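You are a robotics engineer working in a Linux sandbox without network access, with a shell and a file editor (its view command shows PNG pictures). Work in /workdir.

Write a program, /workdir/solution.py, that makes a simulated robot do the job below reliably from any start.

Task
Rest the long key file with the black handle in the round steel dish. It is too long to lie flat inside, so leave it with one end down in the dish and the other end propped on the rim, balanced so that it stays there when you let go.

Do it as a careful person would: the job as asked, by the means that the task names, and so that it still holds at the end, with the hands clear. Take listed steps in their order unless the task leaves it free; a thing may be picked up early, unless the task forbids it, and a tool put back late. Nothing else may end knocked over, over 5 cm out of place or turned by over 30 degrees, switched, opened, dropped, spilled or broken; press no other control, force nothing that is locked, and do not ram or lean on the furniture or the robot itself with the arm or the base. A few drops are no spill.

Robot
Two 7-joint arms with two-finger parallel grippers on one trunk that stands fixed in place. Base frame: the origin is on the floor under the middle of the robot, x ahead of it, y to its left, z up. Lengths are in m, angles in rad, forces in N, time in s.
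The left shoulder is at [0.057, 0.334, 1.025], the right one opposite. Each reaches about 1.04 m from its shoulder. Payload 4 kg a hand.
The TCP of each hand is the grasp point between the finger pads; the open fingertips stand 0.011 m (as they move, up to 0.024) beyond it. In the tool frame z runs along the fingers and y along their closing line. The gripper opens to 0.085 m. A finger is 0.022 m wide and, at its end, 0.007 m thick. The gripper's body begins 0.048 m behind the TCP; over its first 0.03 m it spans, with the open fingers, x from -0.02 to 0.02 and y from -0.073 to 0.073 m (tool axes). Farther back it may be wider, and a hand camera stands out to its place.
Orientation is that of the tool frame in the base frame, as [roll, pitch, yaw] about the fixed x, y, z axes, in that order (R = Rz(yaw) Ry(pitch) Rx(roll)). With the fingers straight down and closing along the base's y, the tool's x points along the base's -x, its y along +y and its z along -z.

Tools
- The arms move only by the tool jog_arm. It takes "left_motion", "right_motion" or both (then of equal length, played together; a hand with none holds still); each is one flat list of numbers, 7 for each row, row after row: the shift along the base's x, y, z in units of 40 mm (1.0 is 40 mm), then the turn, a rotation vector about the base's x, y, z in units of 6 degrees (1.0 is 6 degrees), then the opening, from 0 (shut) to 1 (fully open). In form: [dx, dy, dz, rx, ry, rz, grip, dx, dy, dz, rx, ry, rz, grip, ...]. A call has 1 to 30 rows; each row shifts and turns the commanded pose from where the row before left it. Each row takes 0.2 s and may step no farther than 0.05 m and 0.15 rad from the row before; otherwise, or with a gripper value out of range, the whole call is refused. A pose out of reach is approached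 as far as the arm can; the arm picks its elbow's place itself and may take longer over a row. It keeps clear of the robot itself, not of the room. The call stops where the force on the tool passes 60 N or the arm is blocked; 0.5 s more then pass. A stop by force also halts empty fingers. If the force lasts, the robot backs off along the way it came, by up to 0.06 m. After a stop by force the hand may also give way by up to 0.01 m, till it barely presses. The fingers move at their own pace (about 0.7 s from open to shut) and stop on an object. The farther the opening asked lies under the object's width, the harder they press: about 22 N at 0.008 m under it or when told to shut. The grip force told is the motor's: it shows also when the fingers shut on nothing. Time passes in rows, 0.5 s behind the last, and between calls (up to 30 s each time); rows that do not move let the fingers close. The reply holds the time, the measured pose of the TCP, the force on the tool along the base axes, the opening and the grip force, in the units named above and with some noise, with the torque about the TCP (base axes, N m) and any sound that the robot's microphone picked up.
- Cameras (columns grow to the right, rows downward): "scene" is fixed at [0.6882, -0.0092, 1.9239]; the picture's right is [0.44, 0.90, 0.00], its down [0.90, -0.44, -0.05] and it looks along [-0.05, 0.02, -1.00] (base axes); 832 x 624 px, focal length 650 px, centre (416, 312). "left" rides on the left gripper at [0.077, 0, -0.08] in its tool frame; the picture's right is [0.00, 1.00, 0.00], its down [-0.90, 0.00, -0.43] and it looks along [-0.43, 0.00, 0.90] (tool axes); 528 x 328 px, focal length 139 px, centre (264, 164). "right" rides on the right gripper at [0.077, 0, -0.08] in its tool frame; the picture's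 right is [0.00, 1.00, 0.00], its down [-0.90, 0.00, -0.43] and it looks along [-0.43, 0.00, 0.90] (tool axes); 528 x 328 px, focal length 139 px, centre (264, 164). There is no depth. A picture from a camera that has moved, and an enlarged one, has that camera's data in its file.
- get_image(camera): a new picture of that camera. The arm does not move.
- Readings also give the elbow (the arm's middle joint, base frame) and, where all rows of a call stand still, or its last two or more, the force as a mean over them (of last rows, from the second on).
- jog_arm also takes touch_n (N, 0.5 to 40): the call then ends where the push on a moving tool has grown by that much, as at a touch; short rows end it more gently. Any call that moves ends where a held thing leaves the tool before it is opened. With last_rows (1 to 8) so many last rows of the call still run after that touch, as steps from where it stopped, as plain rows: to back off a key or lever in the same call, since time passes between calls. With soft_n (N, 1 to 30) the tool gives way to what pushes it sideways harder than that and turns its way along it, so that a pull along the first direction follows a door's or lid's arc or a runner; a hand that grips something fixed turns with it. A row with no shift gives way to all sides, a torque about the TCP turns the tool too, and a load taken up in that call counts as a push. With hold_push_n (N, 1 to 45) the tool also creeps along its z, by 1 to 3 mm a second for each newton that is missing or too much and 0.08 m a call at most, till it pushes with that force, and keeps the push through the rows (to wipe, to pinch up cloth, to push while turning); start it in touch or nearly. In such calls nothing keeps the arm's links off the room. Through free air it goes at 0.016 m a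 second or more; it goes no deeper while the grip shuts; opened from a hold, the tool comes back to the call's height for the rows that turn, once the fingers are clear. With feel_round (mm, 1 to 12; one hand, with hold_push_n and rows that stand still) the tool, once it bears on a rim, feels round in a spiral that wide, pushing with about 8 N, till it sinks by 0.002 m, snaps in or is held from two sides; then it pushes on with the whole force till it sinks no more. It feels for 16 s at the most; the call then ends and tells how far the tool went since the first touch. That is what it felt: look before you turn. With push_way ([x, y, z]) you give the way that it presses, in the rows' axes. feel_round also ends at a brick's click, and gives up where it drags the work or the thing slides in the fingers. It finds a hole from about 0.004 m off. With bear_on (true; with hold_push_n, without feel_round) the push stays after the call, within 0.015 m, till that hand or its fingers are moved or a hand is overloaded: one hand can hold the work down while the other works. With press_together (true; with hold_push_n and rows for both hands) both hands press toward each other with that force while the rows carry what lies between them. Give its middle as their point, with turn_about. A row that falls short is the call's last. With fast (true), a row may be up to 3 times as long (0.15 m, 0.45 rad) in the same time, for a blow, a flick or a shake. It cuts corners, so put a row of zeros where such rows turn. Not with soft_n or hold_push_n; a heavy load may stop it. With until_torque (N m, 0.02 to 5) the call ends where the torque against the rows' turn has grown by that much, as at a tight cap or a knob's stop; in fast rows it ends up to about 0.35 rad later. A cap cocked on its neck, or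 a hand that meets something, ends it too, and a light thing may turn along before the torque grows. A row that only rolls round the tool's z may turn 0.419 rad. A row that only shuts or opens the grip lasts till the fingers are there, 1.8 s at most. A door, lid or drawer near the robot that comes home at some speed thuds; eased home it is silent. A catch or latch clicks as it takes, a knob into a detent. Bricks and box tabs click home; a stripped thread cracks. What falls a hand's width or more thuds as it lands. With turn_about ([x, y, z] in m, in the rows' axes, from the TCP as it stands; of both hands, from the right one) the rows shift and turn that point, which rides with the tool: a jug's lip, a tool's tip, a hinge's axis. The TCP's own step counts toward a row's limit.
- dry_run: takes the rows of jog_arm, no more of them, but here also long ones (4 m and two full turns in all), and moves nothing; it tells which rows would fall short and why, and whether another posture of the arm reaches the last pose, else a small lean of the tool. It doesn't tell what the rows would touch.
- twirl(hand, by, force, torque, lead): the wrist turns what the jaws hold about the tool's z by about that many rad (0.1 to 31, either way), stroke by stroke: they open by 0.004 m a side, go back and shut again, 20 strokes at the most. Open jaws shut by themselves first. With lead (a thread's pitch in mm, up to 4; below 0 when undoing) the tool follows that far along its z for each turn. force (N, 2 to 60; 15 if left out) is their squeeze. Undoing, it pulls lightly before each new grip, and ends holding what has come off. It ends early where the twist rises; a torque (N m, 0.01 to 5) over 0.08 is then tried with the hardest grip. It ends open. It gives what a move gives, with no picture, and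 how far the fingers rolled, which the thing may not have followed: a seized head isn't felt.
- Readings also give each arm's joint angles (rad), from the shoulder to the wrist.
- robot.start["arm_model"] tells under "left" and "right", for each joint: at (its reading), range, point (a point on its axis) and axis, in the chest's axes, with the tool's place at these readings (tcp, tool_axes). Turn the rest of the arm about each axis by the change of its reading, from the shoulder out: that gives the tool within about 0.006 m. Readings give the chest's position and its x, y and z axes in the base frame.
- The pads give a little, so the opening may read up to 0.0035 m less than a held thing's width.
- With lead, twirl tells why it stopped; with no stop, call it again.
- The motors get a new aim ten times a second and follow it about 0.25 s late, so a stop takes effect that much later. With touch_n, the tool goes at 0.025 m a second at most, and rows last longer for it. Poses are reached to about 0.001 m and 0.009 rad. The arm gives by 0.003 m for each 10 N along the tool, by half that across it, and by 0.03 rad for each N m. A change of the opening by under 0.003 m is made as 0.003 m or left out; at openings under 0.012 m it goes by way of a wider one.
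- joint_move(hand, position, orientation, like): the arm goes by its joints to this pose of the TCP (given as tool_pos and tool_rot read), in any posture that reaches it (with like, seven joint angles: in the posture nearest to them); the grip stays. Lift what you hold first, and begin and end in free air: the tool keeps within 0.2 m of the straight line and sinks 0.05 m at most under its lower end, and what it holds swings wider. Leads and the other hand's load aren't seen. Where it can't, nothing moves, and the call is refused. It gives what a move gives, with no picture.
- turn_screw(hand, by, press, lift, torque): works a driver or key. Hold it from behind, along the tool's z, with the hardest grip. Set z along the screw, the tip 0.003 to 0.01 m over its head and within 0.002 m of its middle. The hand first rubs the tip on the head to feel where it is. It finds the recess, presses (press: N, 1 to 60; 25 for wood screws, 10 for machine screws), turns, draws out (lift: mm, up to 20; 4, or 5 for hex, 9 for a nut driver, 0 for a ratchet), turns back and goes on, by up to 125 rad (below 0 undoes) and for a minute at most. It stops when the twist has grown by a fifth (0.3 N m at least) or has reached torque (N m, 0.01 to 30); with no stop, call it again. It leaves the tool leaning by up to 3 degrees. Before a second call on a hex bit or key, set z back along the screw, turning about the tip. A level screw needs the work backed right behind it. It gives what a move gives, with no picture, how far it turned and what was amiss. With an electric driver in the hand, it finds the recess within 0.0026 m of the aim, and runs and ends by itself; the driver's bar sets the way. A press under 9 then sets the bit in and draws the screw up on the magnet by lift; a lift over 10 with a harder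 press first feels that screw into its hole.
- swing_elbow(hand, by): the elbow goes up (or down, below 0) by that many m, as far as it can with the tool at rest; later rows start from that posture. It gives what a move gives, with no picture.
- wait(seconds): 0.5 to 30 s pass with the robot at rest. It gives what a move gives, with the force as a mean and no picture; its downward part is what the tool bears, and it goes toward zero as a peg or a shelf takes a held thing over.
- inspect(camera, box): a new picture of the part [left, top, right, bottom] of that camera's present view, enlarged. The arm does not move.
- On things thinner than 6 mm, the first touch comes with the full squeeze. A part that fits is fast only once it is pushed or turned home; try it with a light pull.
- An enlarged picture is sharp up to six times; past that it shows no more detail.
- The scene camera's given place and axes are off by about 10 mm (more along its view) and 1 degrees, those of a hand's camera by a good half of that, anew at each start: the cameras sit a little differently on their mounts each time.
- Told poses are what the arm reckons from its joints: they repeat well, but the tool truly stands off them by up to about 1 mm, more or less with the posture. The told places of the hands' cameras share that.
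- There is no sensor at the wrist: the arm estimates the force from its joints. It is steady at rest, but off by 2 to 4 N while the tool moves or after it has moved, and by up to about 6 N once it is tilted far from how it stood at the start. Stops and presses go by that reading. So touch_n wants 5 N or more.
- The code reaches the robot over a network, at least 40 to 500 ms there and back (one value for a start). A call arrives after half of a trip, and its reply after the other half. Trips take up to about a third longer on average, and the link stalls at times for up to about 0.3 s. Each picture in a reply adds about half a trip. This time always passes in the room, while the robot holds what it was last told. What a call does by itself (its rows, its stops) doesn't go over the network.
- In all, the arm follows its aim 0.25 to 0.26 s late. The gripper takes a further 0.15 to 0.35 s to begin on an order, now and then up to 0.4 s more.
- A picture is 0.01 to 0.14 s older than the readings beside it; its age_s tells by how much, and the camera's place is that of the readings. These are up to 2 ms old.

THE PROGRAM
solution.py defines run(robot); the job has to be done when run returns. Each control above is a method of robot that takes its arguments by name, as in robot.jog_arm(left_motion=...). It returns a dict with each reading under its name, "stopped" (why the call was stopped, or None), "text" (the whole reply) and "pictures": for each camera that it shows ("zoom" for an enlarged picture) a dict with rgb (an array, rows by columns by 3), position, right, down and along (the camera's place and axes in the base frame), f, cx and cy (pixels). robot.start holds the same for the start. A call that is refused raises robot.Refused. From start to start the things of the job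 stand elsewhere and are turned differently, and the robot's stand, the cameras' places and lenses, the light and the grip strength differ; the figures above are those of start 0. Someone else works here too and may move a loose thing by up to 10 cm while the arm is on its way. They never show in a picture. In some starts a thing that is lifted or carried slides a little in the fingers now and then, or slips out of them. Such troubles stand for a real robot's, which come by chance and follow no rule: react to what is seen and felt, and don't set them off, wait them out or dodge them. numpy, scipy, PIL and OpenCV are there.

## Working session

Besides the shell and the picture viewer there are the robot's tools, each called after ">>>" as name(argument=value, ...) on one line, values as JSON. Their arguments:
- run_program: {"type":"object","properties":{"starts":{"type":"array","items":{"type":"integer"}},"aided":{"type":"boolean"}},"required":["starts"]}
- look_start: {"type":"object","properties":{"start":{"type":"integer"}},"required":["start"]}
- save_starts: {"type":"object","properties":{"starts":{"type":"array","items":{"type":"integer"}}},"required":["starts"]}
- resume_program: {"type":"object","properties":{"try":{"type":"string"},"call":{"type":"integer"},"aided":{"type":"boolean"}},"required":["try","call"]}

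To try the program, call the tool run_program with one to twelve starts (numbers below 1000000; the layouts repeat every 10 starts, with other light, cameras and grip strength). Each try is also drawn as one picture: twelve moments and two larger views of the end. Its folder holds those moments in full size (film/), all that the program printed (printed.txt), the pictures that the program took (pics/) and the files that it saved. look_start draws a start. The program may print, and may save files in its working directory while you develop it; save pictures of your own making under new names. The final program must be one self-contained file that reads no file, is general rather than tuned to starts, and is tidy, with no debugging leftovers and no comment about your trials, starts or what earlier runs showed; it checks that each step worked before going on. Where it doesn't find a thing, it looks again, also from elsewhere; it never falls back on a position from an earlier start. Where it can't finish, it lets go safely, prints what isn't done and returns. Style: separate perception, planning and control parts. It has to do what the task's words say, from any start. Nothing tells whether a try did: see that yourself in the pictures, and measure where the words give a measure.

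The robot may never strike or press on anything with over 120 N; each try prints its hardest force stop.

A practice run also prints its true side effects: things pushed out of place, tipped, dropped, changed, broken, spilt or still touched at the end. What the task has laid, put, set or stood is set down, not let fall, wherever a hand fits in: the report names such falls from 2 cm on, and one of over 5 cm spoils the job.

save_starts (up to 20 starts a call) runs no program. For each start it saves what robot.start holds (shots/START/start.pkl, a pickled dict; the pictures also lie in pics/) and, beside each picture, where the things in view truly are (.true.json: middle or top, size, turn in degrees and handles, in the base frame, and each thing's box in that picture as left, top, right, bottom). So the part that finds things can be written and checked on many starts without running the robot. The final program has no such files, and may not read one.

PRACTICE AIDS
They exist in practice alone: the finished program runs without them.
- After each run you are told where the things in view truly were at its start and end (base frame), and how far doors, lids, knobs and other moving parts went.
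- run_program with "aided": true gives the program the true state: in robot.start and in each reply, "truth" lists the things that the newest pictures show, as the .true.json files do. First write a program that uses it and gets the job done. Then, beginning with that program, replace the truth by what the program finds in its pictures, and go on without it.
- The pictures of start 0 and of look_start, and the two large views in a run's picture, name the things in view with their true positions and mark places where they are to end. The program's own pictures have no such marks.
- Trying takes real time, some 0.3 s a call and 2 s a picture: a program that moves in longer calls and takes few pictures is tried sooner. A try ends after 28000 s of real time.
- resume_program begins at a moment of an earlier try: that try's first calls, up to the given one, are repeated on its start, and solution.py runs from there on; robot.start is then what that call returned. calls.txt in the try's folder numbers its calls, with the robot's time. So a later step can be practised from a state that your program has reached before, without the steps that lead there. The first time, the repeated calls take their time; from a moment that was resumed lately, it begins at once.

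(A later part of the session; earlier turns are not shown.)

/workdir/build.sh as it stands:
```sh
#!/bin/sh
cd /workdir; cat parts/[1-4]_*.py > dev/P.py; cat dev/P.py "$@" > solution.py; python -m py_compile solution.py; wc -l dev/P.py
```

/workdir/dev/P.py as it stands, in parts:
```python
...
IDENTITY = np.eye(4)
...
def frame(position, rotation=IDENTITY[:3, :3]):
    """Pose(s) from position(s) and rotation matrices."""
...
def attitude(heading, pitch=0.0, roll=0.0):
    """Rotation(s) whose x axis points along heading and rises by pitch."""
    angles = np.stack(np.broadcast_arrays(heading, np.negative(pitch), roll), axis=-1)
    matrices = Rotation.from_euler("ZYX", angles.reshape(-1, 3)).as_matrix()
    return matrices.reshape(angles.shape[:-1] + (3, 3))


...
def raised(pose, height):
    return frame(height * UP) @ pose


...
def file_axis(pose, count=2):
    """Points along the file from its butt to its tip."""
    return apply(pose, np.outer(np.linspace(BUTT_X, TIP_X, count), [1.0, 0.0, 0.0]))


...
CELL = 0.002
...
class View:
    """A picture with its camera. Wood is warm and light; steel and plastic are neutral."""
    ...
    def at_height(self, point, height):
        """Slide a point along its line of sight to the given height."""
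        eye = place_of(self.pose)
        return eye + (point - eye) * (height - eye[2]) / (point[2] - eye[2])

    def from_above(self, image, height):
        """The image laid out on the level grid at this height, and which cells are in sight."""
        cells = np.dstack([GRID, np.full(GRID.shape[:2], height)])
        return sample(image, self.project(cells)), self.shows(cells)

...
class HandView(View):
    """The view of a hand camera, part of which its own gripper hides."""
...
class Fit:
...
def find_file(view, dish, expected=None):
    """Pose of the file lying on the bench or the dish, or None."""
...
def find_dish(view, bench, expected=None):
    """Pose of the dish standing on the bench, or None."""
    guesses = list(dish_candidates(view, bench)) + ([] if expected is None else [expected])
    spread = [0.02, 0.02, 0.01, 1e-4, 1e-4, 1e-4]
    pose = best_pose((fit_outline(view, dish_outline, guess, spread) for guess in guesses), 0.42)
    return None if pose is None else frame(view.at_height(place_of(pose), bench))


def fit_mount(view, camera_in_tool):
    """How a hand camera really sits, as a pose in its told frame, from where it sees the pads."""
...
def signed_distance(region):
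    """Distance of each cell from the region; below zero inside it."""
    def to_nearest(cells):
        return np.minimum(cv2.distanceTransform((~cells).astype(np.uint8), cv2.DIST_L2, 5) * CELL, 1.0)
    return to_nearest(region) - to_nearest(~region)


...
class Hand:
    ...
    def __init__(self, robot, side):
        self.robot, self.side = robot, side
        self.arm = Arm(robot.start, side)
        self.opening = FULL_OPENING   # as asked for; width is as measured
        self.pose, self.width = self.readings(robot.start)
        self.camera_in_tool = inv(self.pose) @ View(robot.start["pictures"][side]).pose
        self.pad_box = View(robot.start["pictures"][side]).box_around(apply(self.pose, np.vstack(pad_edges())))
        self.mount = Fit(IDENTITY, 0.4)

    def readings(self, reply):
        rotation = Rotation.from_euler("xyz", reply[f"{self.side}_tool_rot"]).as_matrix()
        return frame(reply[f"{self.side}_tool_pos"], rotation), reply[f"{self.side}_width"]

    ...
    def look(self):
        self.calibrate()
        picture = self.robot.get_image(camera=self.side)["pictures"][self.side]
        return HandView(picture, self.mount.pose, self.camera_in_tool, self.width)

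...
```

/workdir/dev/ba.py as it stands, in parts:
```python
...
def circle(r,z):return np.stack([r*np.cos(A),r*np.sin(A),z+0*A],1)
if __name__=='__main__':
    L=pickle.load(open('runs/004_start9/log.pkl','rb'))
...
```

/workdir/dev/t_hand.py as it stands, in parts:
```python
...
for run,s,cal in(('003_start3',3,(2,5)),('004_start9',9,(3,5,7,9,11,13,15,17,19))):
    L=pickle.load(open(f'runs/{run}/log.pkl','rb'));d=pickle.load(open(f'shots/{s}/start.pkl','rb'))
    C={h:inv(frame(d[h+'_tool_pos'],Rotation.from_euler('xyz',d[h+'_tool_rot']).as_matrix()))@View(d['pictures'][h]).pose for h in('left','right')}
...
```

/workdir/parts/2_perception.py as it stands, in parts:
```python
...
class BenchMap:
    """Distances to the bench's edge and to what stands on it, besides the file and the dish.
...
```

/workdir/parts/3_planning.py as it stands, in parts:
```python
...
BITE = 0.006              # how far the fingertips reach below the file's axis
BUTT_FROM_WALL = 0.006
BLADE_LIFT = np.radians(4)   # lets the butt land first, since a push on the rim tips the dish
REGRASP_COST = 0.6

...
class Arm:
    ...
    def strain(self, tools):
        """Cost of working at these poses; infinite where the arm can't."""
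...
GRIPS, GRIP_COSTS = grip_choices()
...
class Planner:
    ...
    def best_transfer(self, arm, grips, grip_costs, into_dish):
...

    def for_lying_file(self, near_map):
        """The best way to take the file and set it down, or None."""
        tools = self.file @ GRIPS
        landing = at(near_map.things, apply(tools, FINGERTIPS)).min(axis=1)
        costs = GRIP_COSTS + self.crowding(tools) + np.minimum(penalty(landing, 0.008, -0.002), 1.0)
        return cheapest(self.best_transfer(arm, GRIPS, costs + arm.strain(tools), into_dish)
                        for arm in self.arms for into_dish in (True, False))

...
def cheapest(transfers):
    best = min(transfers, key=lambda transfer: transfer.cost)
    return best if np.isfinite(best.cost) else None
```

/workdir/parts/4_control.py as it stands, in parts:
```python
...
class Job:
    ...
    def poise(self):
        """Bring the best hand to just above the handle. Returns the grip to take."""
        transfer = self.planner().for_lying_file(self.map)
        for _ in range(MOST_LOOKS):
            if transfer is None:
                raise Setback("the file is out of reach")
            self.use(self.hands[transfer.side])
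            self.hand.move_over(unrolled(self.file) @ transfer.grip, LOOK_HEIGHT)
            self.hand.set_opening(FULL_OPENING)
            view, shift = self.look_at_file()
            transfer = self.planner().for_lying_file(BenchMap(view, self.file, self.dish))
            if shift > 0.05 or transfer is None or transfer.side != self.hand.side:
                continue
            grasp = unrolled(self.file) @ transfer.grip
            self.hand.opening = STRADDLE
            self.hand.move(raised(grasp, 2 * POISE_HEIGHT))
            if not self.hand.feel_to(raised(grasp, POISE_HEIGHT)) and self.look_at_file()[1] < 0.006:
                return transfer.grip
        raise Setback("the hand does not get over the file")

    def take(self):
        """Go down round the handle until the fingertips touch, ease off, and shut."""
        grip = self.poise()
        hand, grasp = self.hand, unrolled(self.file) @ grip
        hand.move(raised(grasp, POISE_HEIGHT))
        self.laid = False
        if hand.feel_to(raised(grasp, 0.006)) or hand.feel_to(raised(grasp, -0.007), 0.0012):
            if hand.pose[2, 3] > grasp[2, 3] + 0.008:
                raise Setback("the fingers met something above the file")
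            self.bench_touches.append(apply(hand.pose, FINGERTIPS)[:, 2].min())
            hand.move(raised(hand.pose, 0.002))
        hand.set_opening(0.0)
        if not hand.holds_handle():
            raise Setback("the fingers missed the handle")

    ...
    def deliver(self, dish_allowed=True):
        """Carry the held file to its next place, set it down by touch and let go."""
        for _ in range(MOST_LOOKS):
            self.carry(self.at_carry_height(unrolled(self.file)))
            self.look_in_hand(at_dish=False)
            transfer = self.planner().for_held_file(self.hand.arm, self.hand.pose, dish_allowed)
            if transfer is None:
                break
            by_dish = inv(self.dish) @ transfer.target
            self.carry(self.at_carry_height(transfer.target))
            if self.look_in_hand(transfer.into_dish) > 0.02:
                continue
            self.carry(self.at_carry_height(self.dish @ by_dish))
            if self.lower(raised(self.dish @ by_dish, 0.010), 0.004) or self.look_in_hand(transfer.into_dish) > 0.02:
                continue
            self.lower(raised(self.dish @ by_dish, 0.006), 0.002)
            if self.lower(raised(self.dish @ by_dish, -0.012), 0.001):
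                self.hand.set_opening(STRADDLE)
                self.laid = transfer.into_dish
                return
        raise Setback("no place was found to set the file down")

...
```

View /workdir/runs/008_start4/film.png

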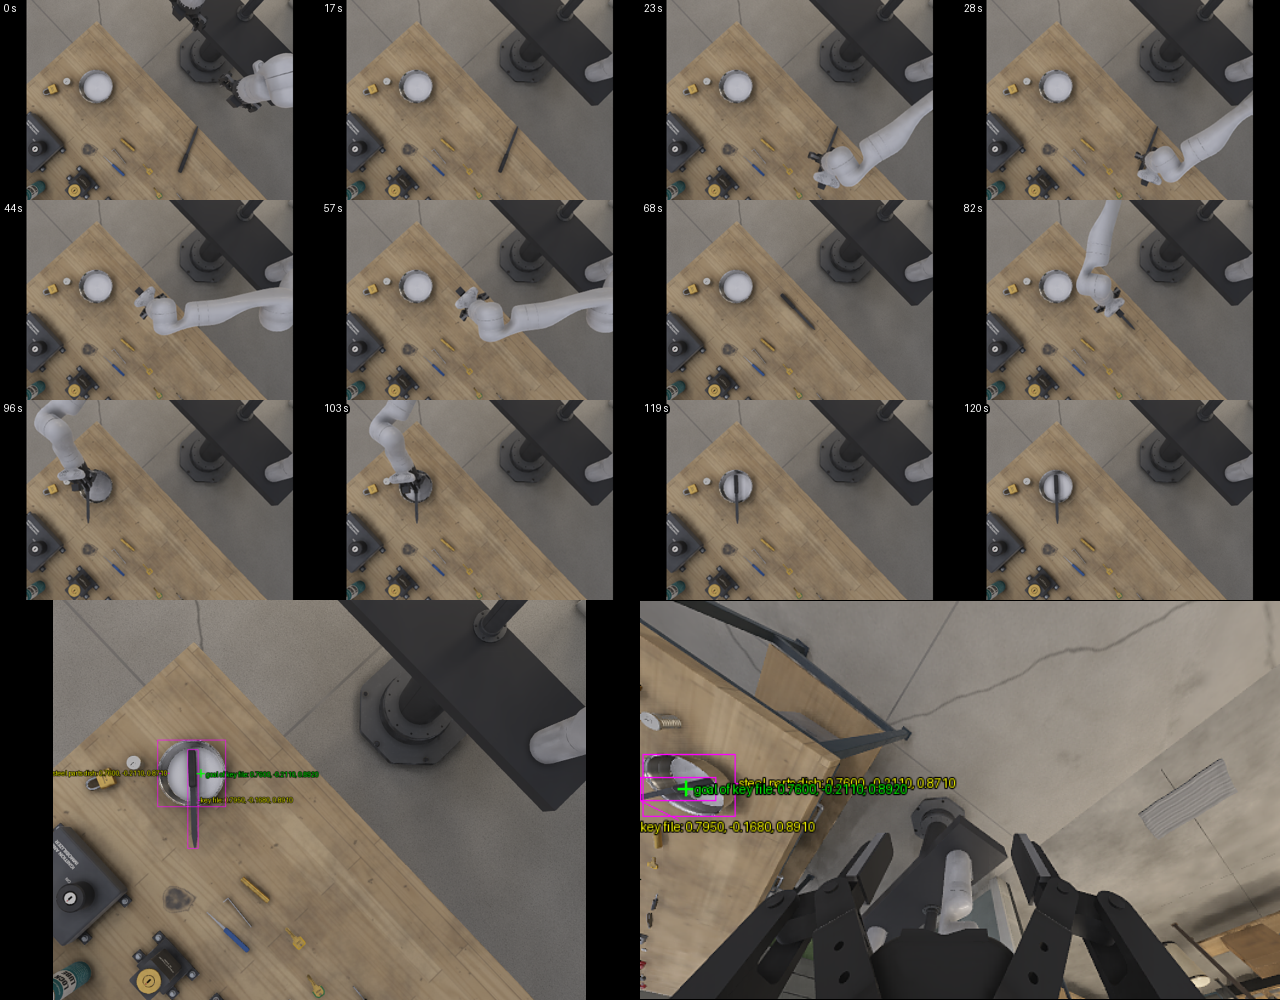

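```bash
cd /workdir && python - <<'E'
p=open('parts/3_planning.py').read()
p=p.replace("BUTT_FROM_WALL = 0.006","BUTT_FROM_WALL = 0.003")
p=p.replace("REGRASP_COST = 0.6","REGRASP_COST, IDLE_ARM_COST = 0.6, 0.25")
p=p.replace('''    def for_lying_file(self, near_map):''','''    def for_lying_file(self, near_map, arm_at_work=None):''')
p=p.replace('''        return cheapest(self.best_transfer(arm, GRIPS, costs + arm.strain(tools), into_dish)
                        for arm in self.arms for into_dish in (True, False))''','''        costs = {arm: costs + arm.strain(tools) + IDLE_ARM_COST * (arm is not arm_at_work)
                 for arm in self.arms}
        return cheapest(self.best_transfer(arm, GRIPS, costs[arm], into_dish)
                        for arm in self.arms for into_dish in (True, False))''')
open('parts/3_planning.py','w').write(p)
p=open('parts/4_control.py').read()
p=p.replace("for_lying_file(BenchMap(view, self.file, self.dish))","for_lying_file(BenchMap(view, self.file, self.dish), self.hand.arm)")
p=p.replace("raised(grasp, -0.007), 0.0012","raised(grasp, -0.012), 0.0012").replace("by_dish, -0.012), 0.001","by_dish, -0.02), 0.001")
open('parts/4_control.py','w').write(p)
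E
./build.sh dev/trace.py
```

```text
1030 dev/P.py
```

>>> run_program(starts=[0,1,2,3,5,6,7,8], aided=true)

```text
start 0: the program ran to its end; ended at 129 s after 58 calls; force stops 0; side effects: none; picture: runs/009_start0/film.png
truly, at the start (base frame, m): key file middle [0.735, 0.3, 0.857], turned 92.0 degrees; steel parts dish middle [0.846, -0.142, 0.871], turned -50.0 degrees; main bench picks drawer middle [0.677, -0.156, 0.74], slid to 0.0 (shut 0.0, open 0.32)
truly, at the end (base frame, m): key file middle [0.886, -0.111, 0.89], turned 37.0 degrees; steel parts dish middle [0.846, -0.142, 0.871], turned -50.0 degrees
truly, parts that move: main bench picks drawer slides from 0 (shut) to 320 (open) mm: 0 at the start, 0 to 0 on the way, 0 at the end; main bench cells drawer slides from 0 (shut) to 320 (open) mm: 0 at the start, 0 to 0 on the way, 0 at the end; rekeyable cylinder plug turns from 0 (shut) to 90 (open) degrees: 0 at the start, 0 to 0 on the way, 0 at the end; rekey set button slides from 0 (shut) to 3 (open) mm: -0 at the start, -0 to -0 on the way, -0 at the end; practice cylinder plug turns from 0 (shut) to 90 (open) degrees: 0 at the start, 0 to 0 on the way, 0 at the end; ignition plug turns from 0 (shut) to 90 (open) degrees: 0 at the start, 0 to 0 on the way, 0 at the end
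Done: the file rests with its handle in the dish and its blade on the rim.

start 1: the program ran to its end; ended at 68 s after 30 calls; force stops 0; side effects: none; picture: runs/009_start1/film.png
truly, at the start (base frame, m): key file middle [0.624, 0.425, 0.857], turned 103.0 degrees; steel parts dish middle [0.739, 0.002, 0.871], turned 5.0 degrees; pin punch middle [0.83, 0.49, 0.854], turned -93.0 degrees; main bench cells drawer middle [0.727, 0.331, 0.74], slid to 0.0 (shut 0.0, open 0.32)
truly, at the end (base frame, m): key file middle [0.791, 0.002, 0.89], turned 0.0 degrees; steel parts dish middle [0.739, 0.002, 0.871], turned 5.0 degrees
truly, parts that move: main bench cells drawer slides from 0 (shut) to 320 (open) mm: 0 at the start, 0 to 0 on the way, 0 at the end; tweezers arm turns from 0 (shut) to 3 (open) degrees: -0 at the start, -0 to -0 on the way, -0 at the end; main bench car blanks drawer slides from 0 (shut) to 320 (open) mm: 0 at the start, 0 to 0 on the way, 0 at the end; main bench picks drawer slides from 0 (shut) to 320 (open) mm: 0 at the start, 0 to 0 on the way, 0 at the end
Done: the file rests with its handle in the dish and its blade on the rim.

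start 2: the program ran to its end; ended at 69 s after 31 calls; force stops 0; side effects: none; picture: runs/009_start2/film.png
truly, at the start (base frame, m): key file middle [0.661, 0.113, 0.857], turned 6.0 degrees; steel parts dish middle [0.705, -0.307, 0.871], turned 49.0 degrees
truly, at the end (base frame, m): key file middle [0.757, -0.3, 0.89], turned 7.0 degrees; steel parts dish middle [0.705, -0.307, 0.871], turned 49.0 degrees
truly, parts that move: main bench cells drawer slides from 0 (shut) to 320 (open) mm: 0 at the start, 0 to 0 on the way, 0 at the end; main bench picks drawer slides from 0 (shut) to 320 (open) mm: 0 at the start, 0 to 0 on the way, 0 at the end
Done: the file rests with its handle in the dish and its blade on the rim.

start 3: the program ran to its end; ended at 70 s after 31 calls; force stops 0; side effects: none; picture: runs/009_start3/film.png
truly, at the start (base frame, m): key file middle [0.63, 0.253, 0.857], turned 107.0 degrees; steel parts dish middle [0.672, -0.127, 0.871], turned 110.0 degrees
truly, at the end (base frame, m): key file middle [0.721, -0.146, 0.89], turned -22.0 degrees; steel parts dish middle [0.672, -0.127, 0.871], turned 110.0 degrees
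truly, parts that move: main bench cells drawer slides from 0 (shut) to 320 (open) mm: 0 at the start, 0 to 0 on the way, 0 at the end; tweezers arm turns from 0 (shut) to 3 (open) degrees: -0 at the start, -0 to -0 on the way, -0 at the end; main bench picks drawer slides from 0 (shut) to 320 (open) mm: 0 at the start, 0 to 0 on the way, 0 at the end
Done: the file rests with its handle in the dish and its blade on the rim.

start 5: the program ran to its end; ended at 70 s after 31 calls; force stops 0; side effects: none; picture: runs/009_start5/film.png
truly, at the start (base frame, m): key file middle [0.712, 0.287, 0.857], turned 38.0 degrees; steel parts dish middle [0.708, -0.33, 0.871], turned -167.0 degrees
truly, at the end (base frame, m): key file middle [0.749, -0.3, 0.89], turned 37.0 degrees; steel parts dish middle [0.708, -0.33, 0.871], turned -167.0 degrees
truly, parts that move: main bench cells drawer slides from 0 (shut) to 320 (open) mm: 0 at the start, 0 to 0 on the way, 0 at the end; main bench picks drawer slides from 0 (shut) to 320 (open) mm: 0 at the start, 0 to 0 on the way, 0 at the end; tweezers arm turns from 0 (shut) to 3 (open) degrees: -0 at the start, -0 to -0 on the way, -0 at the end
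Done: the file rests with its handle in the dish and its blade on the rim.

start 6: the program ran to its end; ended at 79 s after 31 calls; force stops 0; side effects: none; picture: runs/009_start6/film.png
truly, at the start (base frame, m): key file middle [0.668, 0.022, 0.857], turned -69.0 degrees; steel parts dish middle [0.631, -0.349, 0.871], turned 152.0 degrees
truly, at the end (base frame, m): key file middle [0.667, -0.384, 0.89], turned -45.0 degrees; steel parts dish middle [0.631, -0.349, 0.871], turned 152.0 degrees
truly, parts that move: main bench cells drawer slides from 0 (shut) to 320 (open) mm: 0 at the start, 0 to 0 on the way, 0 at the end; main bench picks drawer slides from 0 (shut) to 320 (open) mm: 0 at the start, 0 to 0 on the way, 0 at the end; practice cylinder plug turns from 0 (shut) to 90 (open) degrees: 0 at the start, 0 to 0 on the way, 0 at the end
Done: the file rests with its handle in the dish and its blade on the rim.

start 7: the program ran to its end; ended at 534 s after 254 calls; force stops 0; side effects: none; picture: runs/009_start7/film.png
truly, at the start (base frame, m): key file middle [0.748, 0.219, 0.857], turned 178.0 degrees; steel parts dish middle [0.85, -0.178, 0.871], turned -130.0 degrees
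truly, at the end (base frame, m): key file middle [0.757, -0.16, 0.857], turned 60.0 degrees; steel parts dish middle [0.925, -0.217, 0.871], turned -130.0 degrees
truly, parts that move: main bench cells drawer slides from 0 (shut) to 320 (open) mm: 0 at the start, 0 to 0 on the way, 0 at the end; capping press lever turns from 0 (shut) to 70 (open) degrees: -0 at the start, -0 to -0 on the way, -0 at the end; rekey set button slides from 0 (shut) to 3 (open) mm: -0 at the start, -0 to -0 on the way, -0 at the end; tweezers arm turns from 0 (shut) to 3 (open) degrees: -0 at the start, -0 to -0 on the way, -0 at the end; main bench picks drawer slides from 0 (shut) to 320 (open) mm: 0 at the start, 0 to 0 on the way, 0 at the end; ignition plug turns from 0 (shut) to 90 (open) degrees: 0 at the start, 0 to 0 on the way, 0 at the end
Looking again: the hand camera does not find the dish.
Not done: the file does not rest in the dish, because the hand camera does not find the dish.

start 8: the program ran to its end; ended at 74 s after 35 calls; force stops 0; side effects: none; picture: runs/009_start8/film.png
truly, at the start (base frame, m): key file middle [0.559, 0.116, 0.857], turned 102.0 degrees; steel parts dish middle [0.776, -0.148, 0.871], turned 26.0 degrees; door key middle [0.769, 0.169, 0.851], turned -90.0 degrees; plug follower middle [0.759, 0.03, 0.856], turned -84.0 degrees; main bench cells drawer middle [0.677, 0.282, 0.74], slid to 0.0 (shut 0.0, open 0.32)
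truly, at the end (base frame, m): key file middle [0.812, -0.11, 0.89], turned 45.0 degrees; steel parts dish middle [0.776, -0.148, 0.871], turned 26.0 degrees
truly, parts that move: main bench cells drawer slides from 0 (shut) to 320 (open) mm: 0 at the start, 0 to 0 on the way, 0 at the end; main bench picks drawer slides from 0 (shut) to 320 (open) mm: 0 at the start, 0 to 0 on the way, 0 at the end; ignition plug turns from 0 (shut) to 90 (open) degrees: 0 at the start, 0 to 0 on the way, 0 at the end
Done: the file rests with its handle in the dish and its blade on the rim.
```

```bash
cd /workdir; grep -E '\*' runs/009_start7/trace.txt | head -42 | cut -c1-170; grep -h "stopped" runs/009_start*/trace.txt | head -30| sed -E 's/q \[.*\] stopped//' | cut -c1-110; grep -h -E "mount|touches" runs/009_start*/trace.txt | tr '\n' ' '
```

```text
* mount 0.97 [-3.1  1.1  5.9]
* mount 0.95 [-2.3  5.7 -4.7]
5 * find_dish View [0.96, 0.23] [ 903.  -169.6  871. ] [0. 0.]  ERR [53.   8.4  0. ] true [0.85, -0.178, 0.871] -130.0 0 [0.85, 0.892]
5 * find_file View [0.98, 0.58] [795.6 228.1 846.3] [178.5   0. ]  ERR [ 47.6   9.1 -10.7] true [0.748, 0.219, 0.857] 178.0 0 [0.85, 0.865]
* plan left c=2.28 s=-1 lean=30.0 cant=0 tip=[-15.    0.   -0.5] -> spot [684.   38.  857.5] 90
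7 * find_file HandView [0.88, 0.74] [743.7 218.5 840.3] [178.3   0.1]  ERR [ -4.3  -0.5 -16.7] true [0.748, 0.219, 0.857] 178.0 0 [0.85, 0.865]
* plan left c=10.30 s=-1 lean=20.0 cant=0 tip=[-15.    0.   -2.2] -> spot [684.   38.  857.5] 90
9 * find_file HandView [0.95, 0.58] [745.6 219.6 853.5] [178.3   0.2]  ERR [-2.4  0.6 -3.5] true [0.748, 0.219, 0.857] 178.0 0 [0.85, 0.865]
* plan left c=1.96 s=-1 lean=20.0 cant=0 tip=[-15.    0.   -2.2] -> spot [684.   38.  857.5] 90
12 * find_file HandView [0.92, 0.71] [746.3 219.9 856. ] [178.3   0.5]  ERR [-1.7  0.9 -1. ] true [0.748, 0.219, 0.857] 178.0 0 [0.85, 0.865]
19 * find_held_file HandView [0.85] [747.1 219.6 928.6] [178.2   2.4]  ERR [-0.9  0.6  0.6] true [0.748, 0.219, 0.928] 178.0 0 [0.921, 0.936]
* plan left c=1.13 s=-1 lean=22.0 cant=0 tip=[-14.2   0.2  -0.8] -> spot [684.   38.  857.5] 90
21 * find_held_file HandView [0.83] [684.   86.  926.1] [90.   0.1]  ERR [0.  0.  0.1] true [0.684, 0.086, 0.926] 90.0 2 [0.915, 0.938]
24 * find_held_file HandView [0.78] [684.2  84.9 870. ] [90.   2.4]  ERR [-0.8 -0.1  2. ] true [0.685, 0.085, 0.868] 90.0 3 [0.856, 0.881]
33 * find_dish View [0.96, 0.22] [ 903.  -169.6  870.9] [0. 0.]  ERR [53.   8.4 -0.1] true [0.85, -0.178, 0.871] -130.0 0 [0.85, 0.892]
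33 * find_file View [0.98, 0.52] [734.9  94.3 854.2] [90.6  0. ]  ERR [49.9  8.3 -2.8] true [0.685, 0.086, 0.857] 90.0 0 [0.85, 0.865]
* plan right c=1.73 s=1 lean=40.0 cant=-0 tip=[0.  0.  1.1] -> DISH [ 905.8 -166.7  885.8] 45
36 * find_file HandView [0.98, 0.59] [683.2  84.4 854.7] [89.8  0.2]  ERR [-1.8 -1.6 -2.3] true [0.685, 0.086, 0.857] 90.0 0 [0.85, 0.865]
* plan right c=0.51 s=1 lean=30.0 cant=-0 tip=[ 0.   0.  -0.5] -> DISH [ 906.2 -167.1  885.8] 38
38 * find_file HandView [0.97, 0.5] [683.8  84.1 854.4] [90.   0.5]  ERR [-1.2 -1.9 -2.6] true [0.685, 0.086, 0.857] 90.0 0 [0.85, 0.865]
* plan right c=0.54 s=1 lean=30.0 cant=-0 tip=[ 0.   0.  -0.5] -> DISH [ 906.2 -167.1  885.8] 38
41 * find_file HandView [0.98, 0.52] [684.   84.2 855.6] [90.   0.8]  ERR [-1.  -1.8 -1.4] true [0.685, 0.086, 0.857] 90.0 0 [0.85, 0.865]
48 * find_held_file HandView [0.9] [684.1  84.7 928.7] [89.9  0.2]  ERR [ 0.1 -1.3 -0.3] true [0.684, 0.086, 0.929] 90.0 0 [0.922, 0.937]
* plan right c=0.15 s=1 lean=30.5 cant=0 tip=[-1.3  0.  -0.4] -> DISH [ 906.2 -167.1  885.8] 38
50 * find_held_file HandView [0.9] [ 943.  -139.2  953.2] [37.4 14.1]  ERR [-1.  -0.2 -1.8] true [0.944, -0.139, 0.955] 38.0 14 [0.921, 0.988]
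50 * find_dish HandView [0.19, 0.16] true [0.85, -0.178, 0.871] -130.0 0 [0.85, 0.892]
* SETBACK the hand camera does not find the dish
52 * find_held_file HandView [0.88] [ 943.1 -139.   951.7] [37.5 14. ]  ERR [-0.9  0.  -1.3] true [0.944, -0.139, 0.953] 38.0 14 [0.919, 0.987]
* plan right c=1.06 s=1 lean=30.3 cant=0 tip=[-1.3  0.2 -0.1] -> spot [ 708.  -178.   857.4] 60
54 * find_held_file HandView [0.95] [ 731.5 -137.6  926.7] [59.8  0.2]  ERR [-0.5 -0.6 -1.3] true [0.732, -0.137, 0.928] 60.0 0 [0.919, 0.936]
57 * find_held_file HandView [0.88] [ 730.4 -138.2  866.1] [60.3 -0.3]  ERR [-0.6 -1.2 -1.9] true [0.731, -0.137, 0.868] 60.0 1 [0.858, 0.877]
65 * find_dish View [0.96, 0.21] [ 903.  -169.8  870.6] [0. 0.]  ERR [53.   8.2 -0.4] true [0.85, -0.178, 0.871] -130.0 0 [0.85, 0.892]
65 * find_file View [0.98, 0.48] [ 783.8 -131.2  847.2] [60.7  0.1]  ERR [50.8  4.8 -9.8] true [0.733, -0.136, 0.857] 60.0 0 [0.85, 0.865]
* plan right c=0.68 s=1 lean=30.0 cant=-0 tip=[ 0.   0.  -0.5] -> DISH [ 906.2 -167.3  885.6] 37
67 * find_dish HandView [0.95, 0.11] [ 848.6 -179.   870.6] [0. 0.]  ERR [-1.4 -1.  -0.4] true [0.85, -0.178, 0.871] -130.0 0 [0.85, 0.892]
67 * find_file HandView [0.98, 0.59] [ 730.6 -136.8  856. ] [59.9  0.2]  ERR [-2.4 -0.8 -1. ] true [0.733, -0.136, 0.857] 60.0 0 [0.85, 0.865]
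* plan right c=0.14 s=1 lean=20.0 cant=-0 tip=[ 0.   0.  -2.2] -> DISH [ 851.9 -176.5  885.6] 38
69 * find_dish HandView [0.97] [ 848.8 -178.9  870.6] [0. 0.]  ERR [-1.2 -0.9 -0.4] true [0.85, -0.178, 0.871] -130.0 0 [0.85, 0.892]
69 * find_file HandView [0.97, 0.44] [ 731.5 -137.   854.7] [60.   0.5]  ERR [-1.5 -1.  -2.3] true [0.733, -0.136, 0.857] 60.0 0 [0.85, 0.865]
* plan right c=0.14 s=1 lean=20.0 cant=-0 tip=[ 0.   0.  -2.2] -> DISH [ 852.  -176.5  885.6] 38
72 * find_dish HandView [0.47, 0.02] [ 923.5 -218.   870.6] [0. 0.]  ERR [-1.5 -1.  -0.4] true [0.925, -0.217, 0.871] -130.0 0 [0.85, 0.892]
72 * find_file HandView [0.97, 0.47] [ 731.1 -137.4  856.1] [60.   0.9]  ERR [-1.9 -1.4 -0.9] true [0.733, -0.136, 0.857] 60.0 0 [0.85, 0.865]
15   jog l 15 T t 46.6 [0.736, 0.2486, 0.8737] w 0.034 0.1 F [1.0, -0.8, -0.4]  in row 10 (left hand): the for
26   jog l 27 T t 62.9 [0.6131, 0.1607, 0.8769] w 0.018 21.8 F [0.7, -0.6, 0.5]  in row 15 (left hand): the fo
41   jog r 15 T t 97.3 [0.6102, 0.1544, 0.8766] w 0.034 0.1 F [-0.3, -0.6, -0.2]  in row 11 (right hand): the 
52   jog r 26 T t 115.5 [0.8374, -0.1479, 0.9063] w 0.018 22.2 F [1.3, -0.6, 1.0]  in row 15 (right hand): the
13   jog l 15 T t 35.8 [0.636, 0.3716, 0.8748] w 0.0344 0.1 F [-0.1, 1.8, 0.8]  in row 11 (left hand): the for
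24   jog l 26 T t 55.1 [0.7334, 0.0012, 0.9022] w 0.018 26.8 F [-1.6, 1.5, 1.3]  in row 17 (left hand): the fo
14   jog r 15 T t 39.4 [0.6076, 0.1067, 0.875] w 0.0341 0.0 F [0.2, -1.0, 5.5]  in row 9 (right hand): the for
25   jog r 26 T t 57.1 [0.6994, -0.3078, 0.8999] w 0.018 27.7 F [-3.8, -0.1, 2.8]  in row 13 (right hand): the
13   jog l 16 T t 35.5 [0.6469, 0.2004, 0.876] w 0.0344 0.0 F [-1.4, -1.4, 2.3]  in row 10 (left hand): the fo
24   jog l 27 T t 55.7 [0.6682, -0.1265, 0.9033] w 0.018 32.4 F [-0.5, -1.3, 0.0]  in row 18 (left hand): the 
14   jog r 15 T t 39.4 [0.6532, 0.2394, 0.8754] w 0.034 0.1 F [-1.7, 0.7, 0.3]  in row 10 (right hand): the fo
25   jog r 27 T t 57.1 [0.6869, -0.3477, 0.8984] w 0.018 21.3 F [0.1, 1.9, 0.5]  in row 16 (right hand): the f
13   jog l 15 T t 39.5 [0.6469, 0.0787, 0.8754] w 0.0336 0.1 F [1.2, -0.6, 1.4]  in row 10 (left hand): the fo
24   jog l 27 T t 59.5 [0.6228, -0.3383, 0.9023] w 0.018 39.6 F [1.6, -1.3, 0.5]  in row 16 (left hand): the f
15   jog l 16 T t 42.9 [0.8009, 0.2181, 0.8749] w 0.0337 0.5 F [1.0, 0.6, 0.6]  in row 11 (left hand): the for
26   jog l 27 T t 63.3 [0.6836, 0.0349, 0.878] w 0.0182 29.2 F [0.6, 0.3, 1.5]  in row 12 (left hand): the for
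44   jog r 15 T t 106.0 [0.684, 0.0238, 0.8748] w 0.0337 0.0 F [-1.1, 0.0, 2.1]  in row 10 (right hand): the f
59   jog r 27 T t 130.5 [0.7017, -0.1891, 0.8772] w 0.0182 29.2 F [-2.3, 0.9, 2.6]  in row 16 (right hand): th
75   jog r 15 T t 168.7 [0.7033, -0.1862, 0.875] w 0.034 0.0 F [-0.7, -0.3, 0.8]  in row 13 (right hand): the 
86   jog r 26 T t 185.2 [0.7278, -0.2091, 0.8798] w 0.0182 29.0 F [-0.5, 0.7, 1.2]  in row 12 (right hand): th
102   jog r 15 T t 224.7 [0.7289, -0.2073, 0.8741] w 0.0343 0.3 F [-2.4, 0.4, 1.8]  in row 11 (right hand): th
113   jog r 26 T t 240.8 [0.7299, -0.2057, 0.8772] w 0.0182 28.8 F [0.1, -0.5, 0.6]  in row 9 (right hand): th
129   jog r 15 T t 280.7 [0.7295, -0.2064, 0.8739] w 0.0337 0.2 F [-2.0, 0.0, 1.7]  in row 11 (right hand): th
140   jog r 27 T t 297.0 [0.7299, -0.2057, 0.8772] w 0.0182 29.0 F [-1.5, -1.6, 0.3]  in row 12 (right hand): 
156   jog r 15 T t 337.0 [0.729, -0.2066, 0.874] w 0.0343 0.2 F [-3.0, 0.9, -0.6]  in row 11 (right hand): the
167   jog r 27 T t 354.3 [0.7304, -0.2058, 0.8765] w 0.0182 29.0 F [-1.5, 0.0, 3.1]  in row 14 (right hand): t
183   jog r 14 T t 394.1 [0.7297, -0.2055, 0.8739] w 0.0343 0.1 F [-2.1, 1.6, 0.7]  in row 11 (right hand): th
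194   jog r 26 T t 410.3 [0.7302, -0.2055, 0.8765] w 0.0182 29.6 F [-1.3, -0.6, 1.6]  in row 10 (right hand): 
210   jog r 15 T t 449.7 [0.7289, -0.206, 0.874] w 0.034 0.0 F [-2.2, 0.0, 1.2]  in row 11 (right hand): the f
221   jog r 26 T t 466.0 [0.7306, -0.2059, 0.8771] w 0.0182 28.5 F [-2.6, 1.0, 0.9]  in row 11 (right hand): t
* mount 0.95 [-0.2 -0.2  2.4] * mount 0.96 [ -4.9   0.7 -13.8] * touches [850.8 851.5] * mount 0.97 [-3.3 -5.7  0.2] * mount 0.96 [  4.    2.5 -11.1] * touches [850.3] * mount 0.95 [ 4. -4. -2.] * mount 0.97 [ 5.9  4.  -0.4] * touches [850.5] * mount 0.95 [-3.   4.3  5. ] * mount 0.96 [-4.8 -0.4  4.3] * touches [851.6] * mount 0.76 [-1.4  3.9  8. ] * mount 0.94 [ 0.2  2.9 12.3] * touches [850.2] * mount 0.96 [ 1.6  0.9 -6.5] * mount 0.95 [1.4 0.8 4.4] * touches [850.2] * mount 0.97 [-3.1  1.1  5.9] * mount 0.95 [-2.3  5.7 -4.7] * touches [849.9 849.6 849.8 849.6 849.5 849.6 849.5 849.6 849.5] * mount 0.95 [-1.4 -1.7 -0.7] * mount 0.96 [-0.1  1.9  3.7] * touches [850.8] 
```

View /workdir/runs/009_start7/film.png

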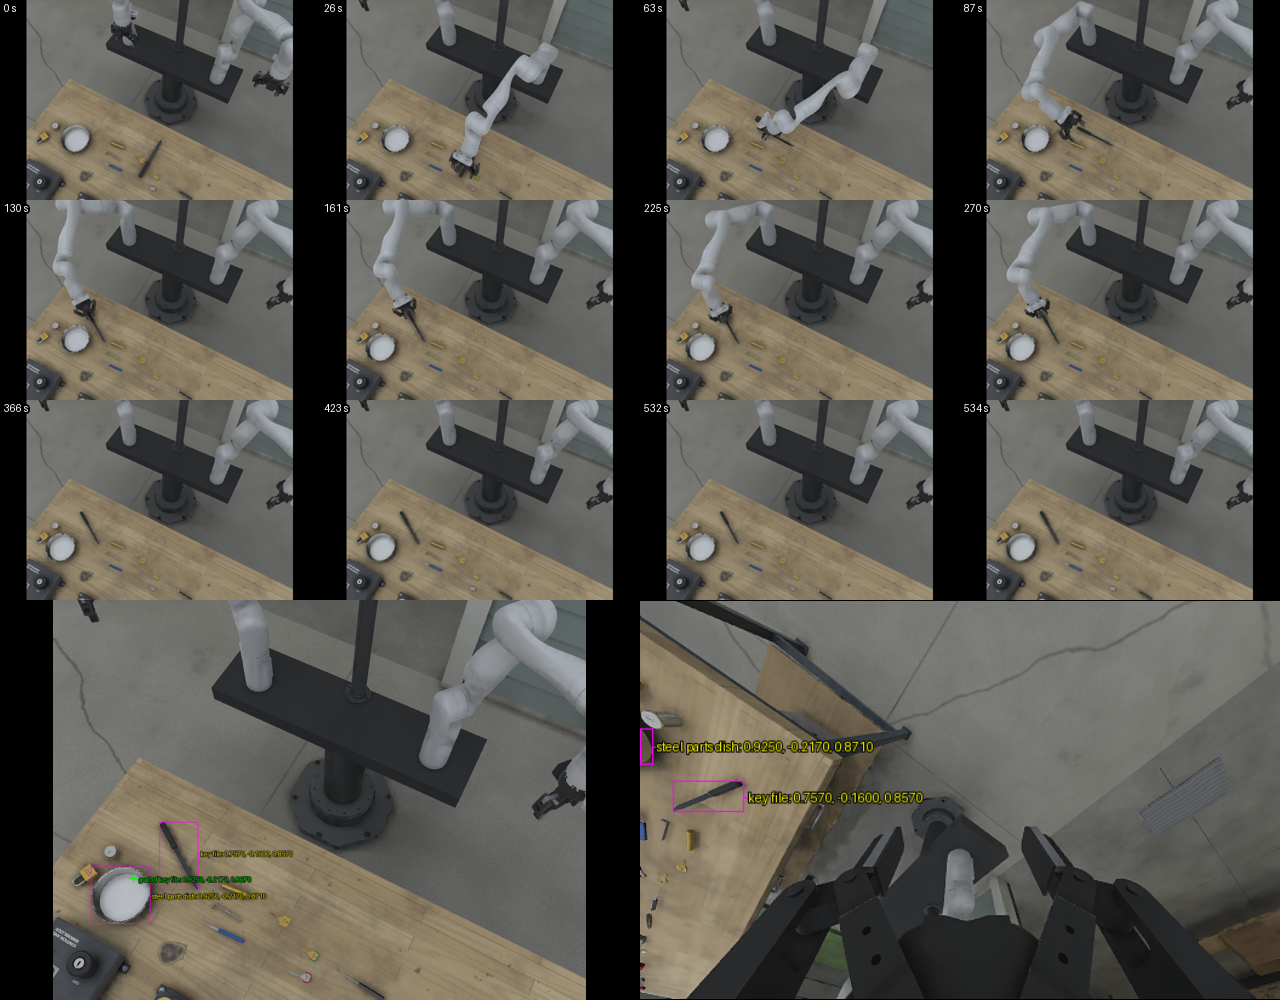

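```bash
cd /workdir && grep -E '\* plan' runs/009_start7/trace.txt | tail -3; cat > dev/L.py <<'E'
import sys,pickle,glob,time
sys.path.insert(0,'/workdir/dev')
from P import *
np.set_printoptions(precision=1,suppress=True,linewidth=170)
def load(run):
    """-> {call index: (view, truth, rgb)}"""
    log=pickle.load(open(f'{run}/log.pkl','rb'));st=log[0][2];out={}
    pose=lambda r,h:frame(r[h+'_tool_pos'],Rotation.from_euler('xyz',r[h+'_tool_rot']).as_matrix())
    C={h:inv(pose(st,h))@View(st['pictures'][h]).pose for h in('left','right')};M={h:Fit(IDENTITY,.4) for h in C};W={h:.085 for h in C}
    for i,(n,k,r) in enumerate(log):
        for h in C:W[h]=r.get(h+'_width',W[h])
        T={t['name']:t for t in r.get('truth') or []};c=k.get('camera')
        if n=='inspect' and c in C:M[c]=max(M[c],fit_mount(View(r['pictures']['zoom']),C[c]))
        if n=='get_image':
            p=r['pictures'][c];out[i]=(View(p) if c=='scene' else HandView(p,M[c].pose,C[c],W[c]),T,p['rgb'])
    return out
def true_file(T):
    f=T['key file'];R=attitude(np.radians(f['yaw']),np.radians(f['tilt']));return frame(f['centre']-R[:,0]*.0475,R)
def true_dish(T):return frame([*T['steel parts dish']['centre'][:2],.85])
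if __name__=='__main__':
    V=load(sys.argv[1]);ims=[]
    for i in (map(int,sys.argv[2:]) if sys.argv[2:] else V):
        im=cv2.resize(V[i][2][:,:,::-1],(528,328)).copy();cv2.putText(im,str(i),(5,20),0,.6,(0,255,255),2);ims.append(im)
    while len(ims)%3:ims.append(np.zeros_like(ims[0]))
    cv2.imwrite('/workdir/tmp/m.png',np.vstack([np.hstack(ims[i:i+3]) for i in range(0,len(ims),3)]))
E
python dev/L.py runs/009_start7 7 12 19 50 72 48
cat > dev/t_reg.py <<'E'
from L import *
def pattern(view,bench):
    colours,visible=view.from_above(np.dstack([view.warmth,view.lightness]),bench)
    detail=cv2.GaussianBlur(colours,(0,0),1.2)-cv2.GaussianBlur(colours,(0,0),4)
    return np.clip(detail,-.03,.03)*(signed_distance(~visible)>.02)[...,None]
def reg(scene,view,bench,n=40):
    a,b=pattern(view,bench),pattern(scene,bench)
    sc=cv2.matchTemplate(a,b[n:-n,n:-n],cv2.TM_CCORR)
    c=np.array(np.unravel_index(sc.argmax(),sc.shape))
    far=norm(np.moveaxis(np.indices(sc.shape),0,-1)-c,axis=2)>10
    return (c-n)*CELL,sc[far].max()/sc.max(),sc.max()/sc.std()
for run in sorted(glob.glob('runs/00[89]*')):
    V=load(run);k=0
    for i,(v,T,_) in V.items():
        if type(v) is View:
            sv=v;F=find_file(v,find_dish(v,.85));e=T['key file']['centre']-v.at_height(file_axis(F).mean(0),.8575)
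        elif v.opening>.08 and k<3:
            k+=1;t=time.time();o,r,z=reg(sv,v,.85);t=time.time()-t
            sh=v.shows;ax=file_axis(true_file(T),12)
            v.shows=lambda p:sh(p)&(norm(p[...,None,:2]-ax[:,:2],axis=-1).min(-1)>.015)
            o2,r2,z2=reg(sv,v,.85)
            print(run,i,'true',e[:2]*1e3,'reg',o*1e3,'%.2f %.1f'%(r,z),'| file masked',o2*1e3,'%.2f %.1f'%(r2,z2),round(t,2))
E
python dev/t_reg.py
```

```text
* plan right c=3.97 s=1 lean=10.0 cant=-0 tip=[ 0.   0.  -4.1] -> spot [ 732. -202.  857.] 60
* plan right c=3.97 s=1 lean=10.0 cant=-0 tip=[ 0.   0.  -4.1] -> spot [ 732. -202.  857.] 60
* plan right c=3.98 s=1 lean=10.5 cant=-0 tip=[-0.9  0.7 -4.6] -> spot [ 732. -202.  857.] 60
runs/008_start4 7 true [-5.3 19.9] reg [-8. 18.] 0.50 7.1 | file masked [-6. 16.] 0.76 6.0 0.14
runs/008_start4 34 true [-9.7 18.2] reg [-8. 14.] 0.72 5.4 | file masked [-6. 14.] 0.62 6.3 0.14
runs/008_start9 8 true [ 4.  17.9] reg [ 6. 18.] 0.61 6.7 | file masked [ 6. 20.] 0.93 4.9 0.13
runs/008_start9 14 true [ 4.  17.9] reg [ 6. 18.] 0.59 6.6 | file masked [ 6. 18.] 0.90 4.8 0.13
runs/009_start0 8 true [-1.8  3.7] reg [-4.  2.] 0.62 7.0 | file masked [-4.  2.] 0.55 7.9 0.14
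runs/009_start0 35 true [-3.6  5.4] reg [-2.  2.] 0.66 7.6 | file masked [0. 0.] 0.62 7.2 0.13
runs/009_start1 7 true [-5.7 10.4] reg [-4. 12.] 0.62 7.5 | file masked [-4. 12.] 0.57 7.4 0.14
runs/009_start2 8 true [-4.6 -8. ] reg [ -4. -10.] 0.55 7.1 | file masked [ -4. -10.] 0.78 5.6 0.13
runs/009_start3 7 true [-22.7 -17.5] reg [-22. -20.] 0.63 7.4 | file masked [-20. -18.] 0.60 6.8 0.13
runs/009_start5 8 true [ 6.5 -9.3] reg [  8. -12.] 0.51 6.9 | file masked [  8. -12.] 0.73 5.7 0.15
runs/009_start6 7 true [-10.6   4.3] reg [-6.  8.] 0.72 7.7 | file masked [-6. 10.] 0.58 7.9 0.15
runs/009_start7 7 true [-49.7 -10.7] reg [-52. -10.] 0.35 10.0 | file masked [-52. -10.] 0.49 9.4 0.13
runs/009_start7 9 true [-49.7 -10.7] reg [-52. -10.] 0.34 10.0 | file masked [-52. -10.] 0.52 9.5 0.13
runs/009_start7 36 true [-50.7  -9.1] reg [-50. -12.] 0.71 5.9 | file masked [-50. -12.] 0.66 6.4 0.13
runs/009_start8 8 true [-14.8 -24.2] reg [-14. -26.] 0.62 7.4 | file masked [-14. -26.] 0.59 7.1 0.14
```

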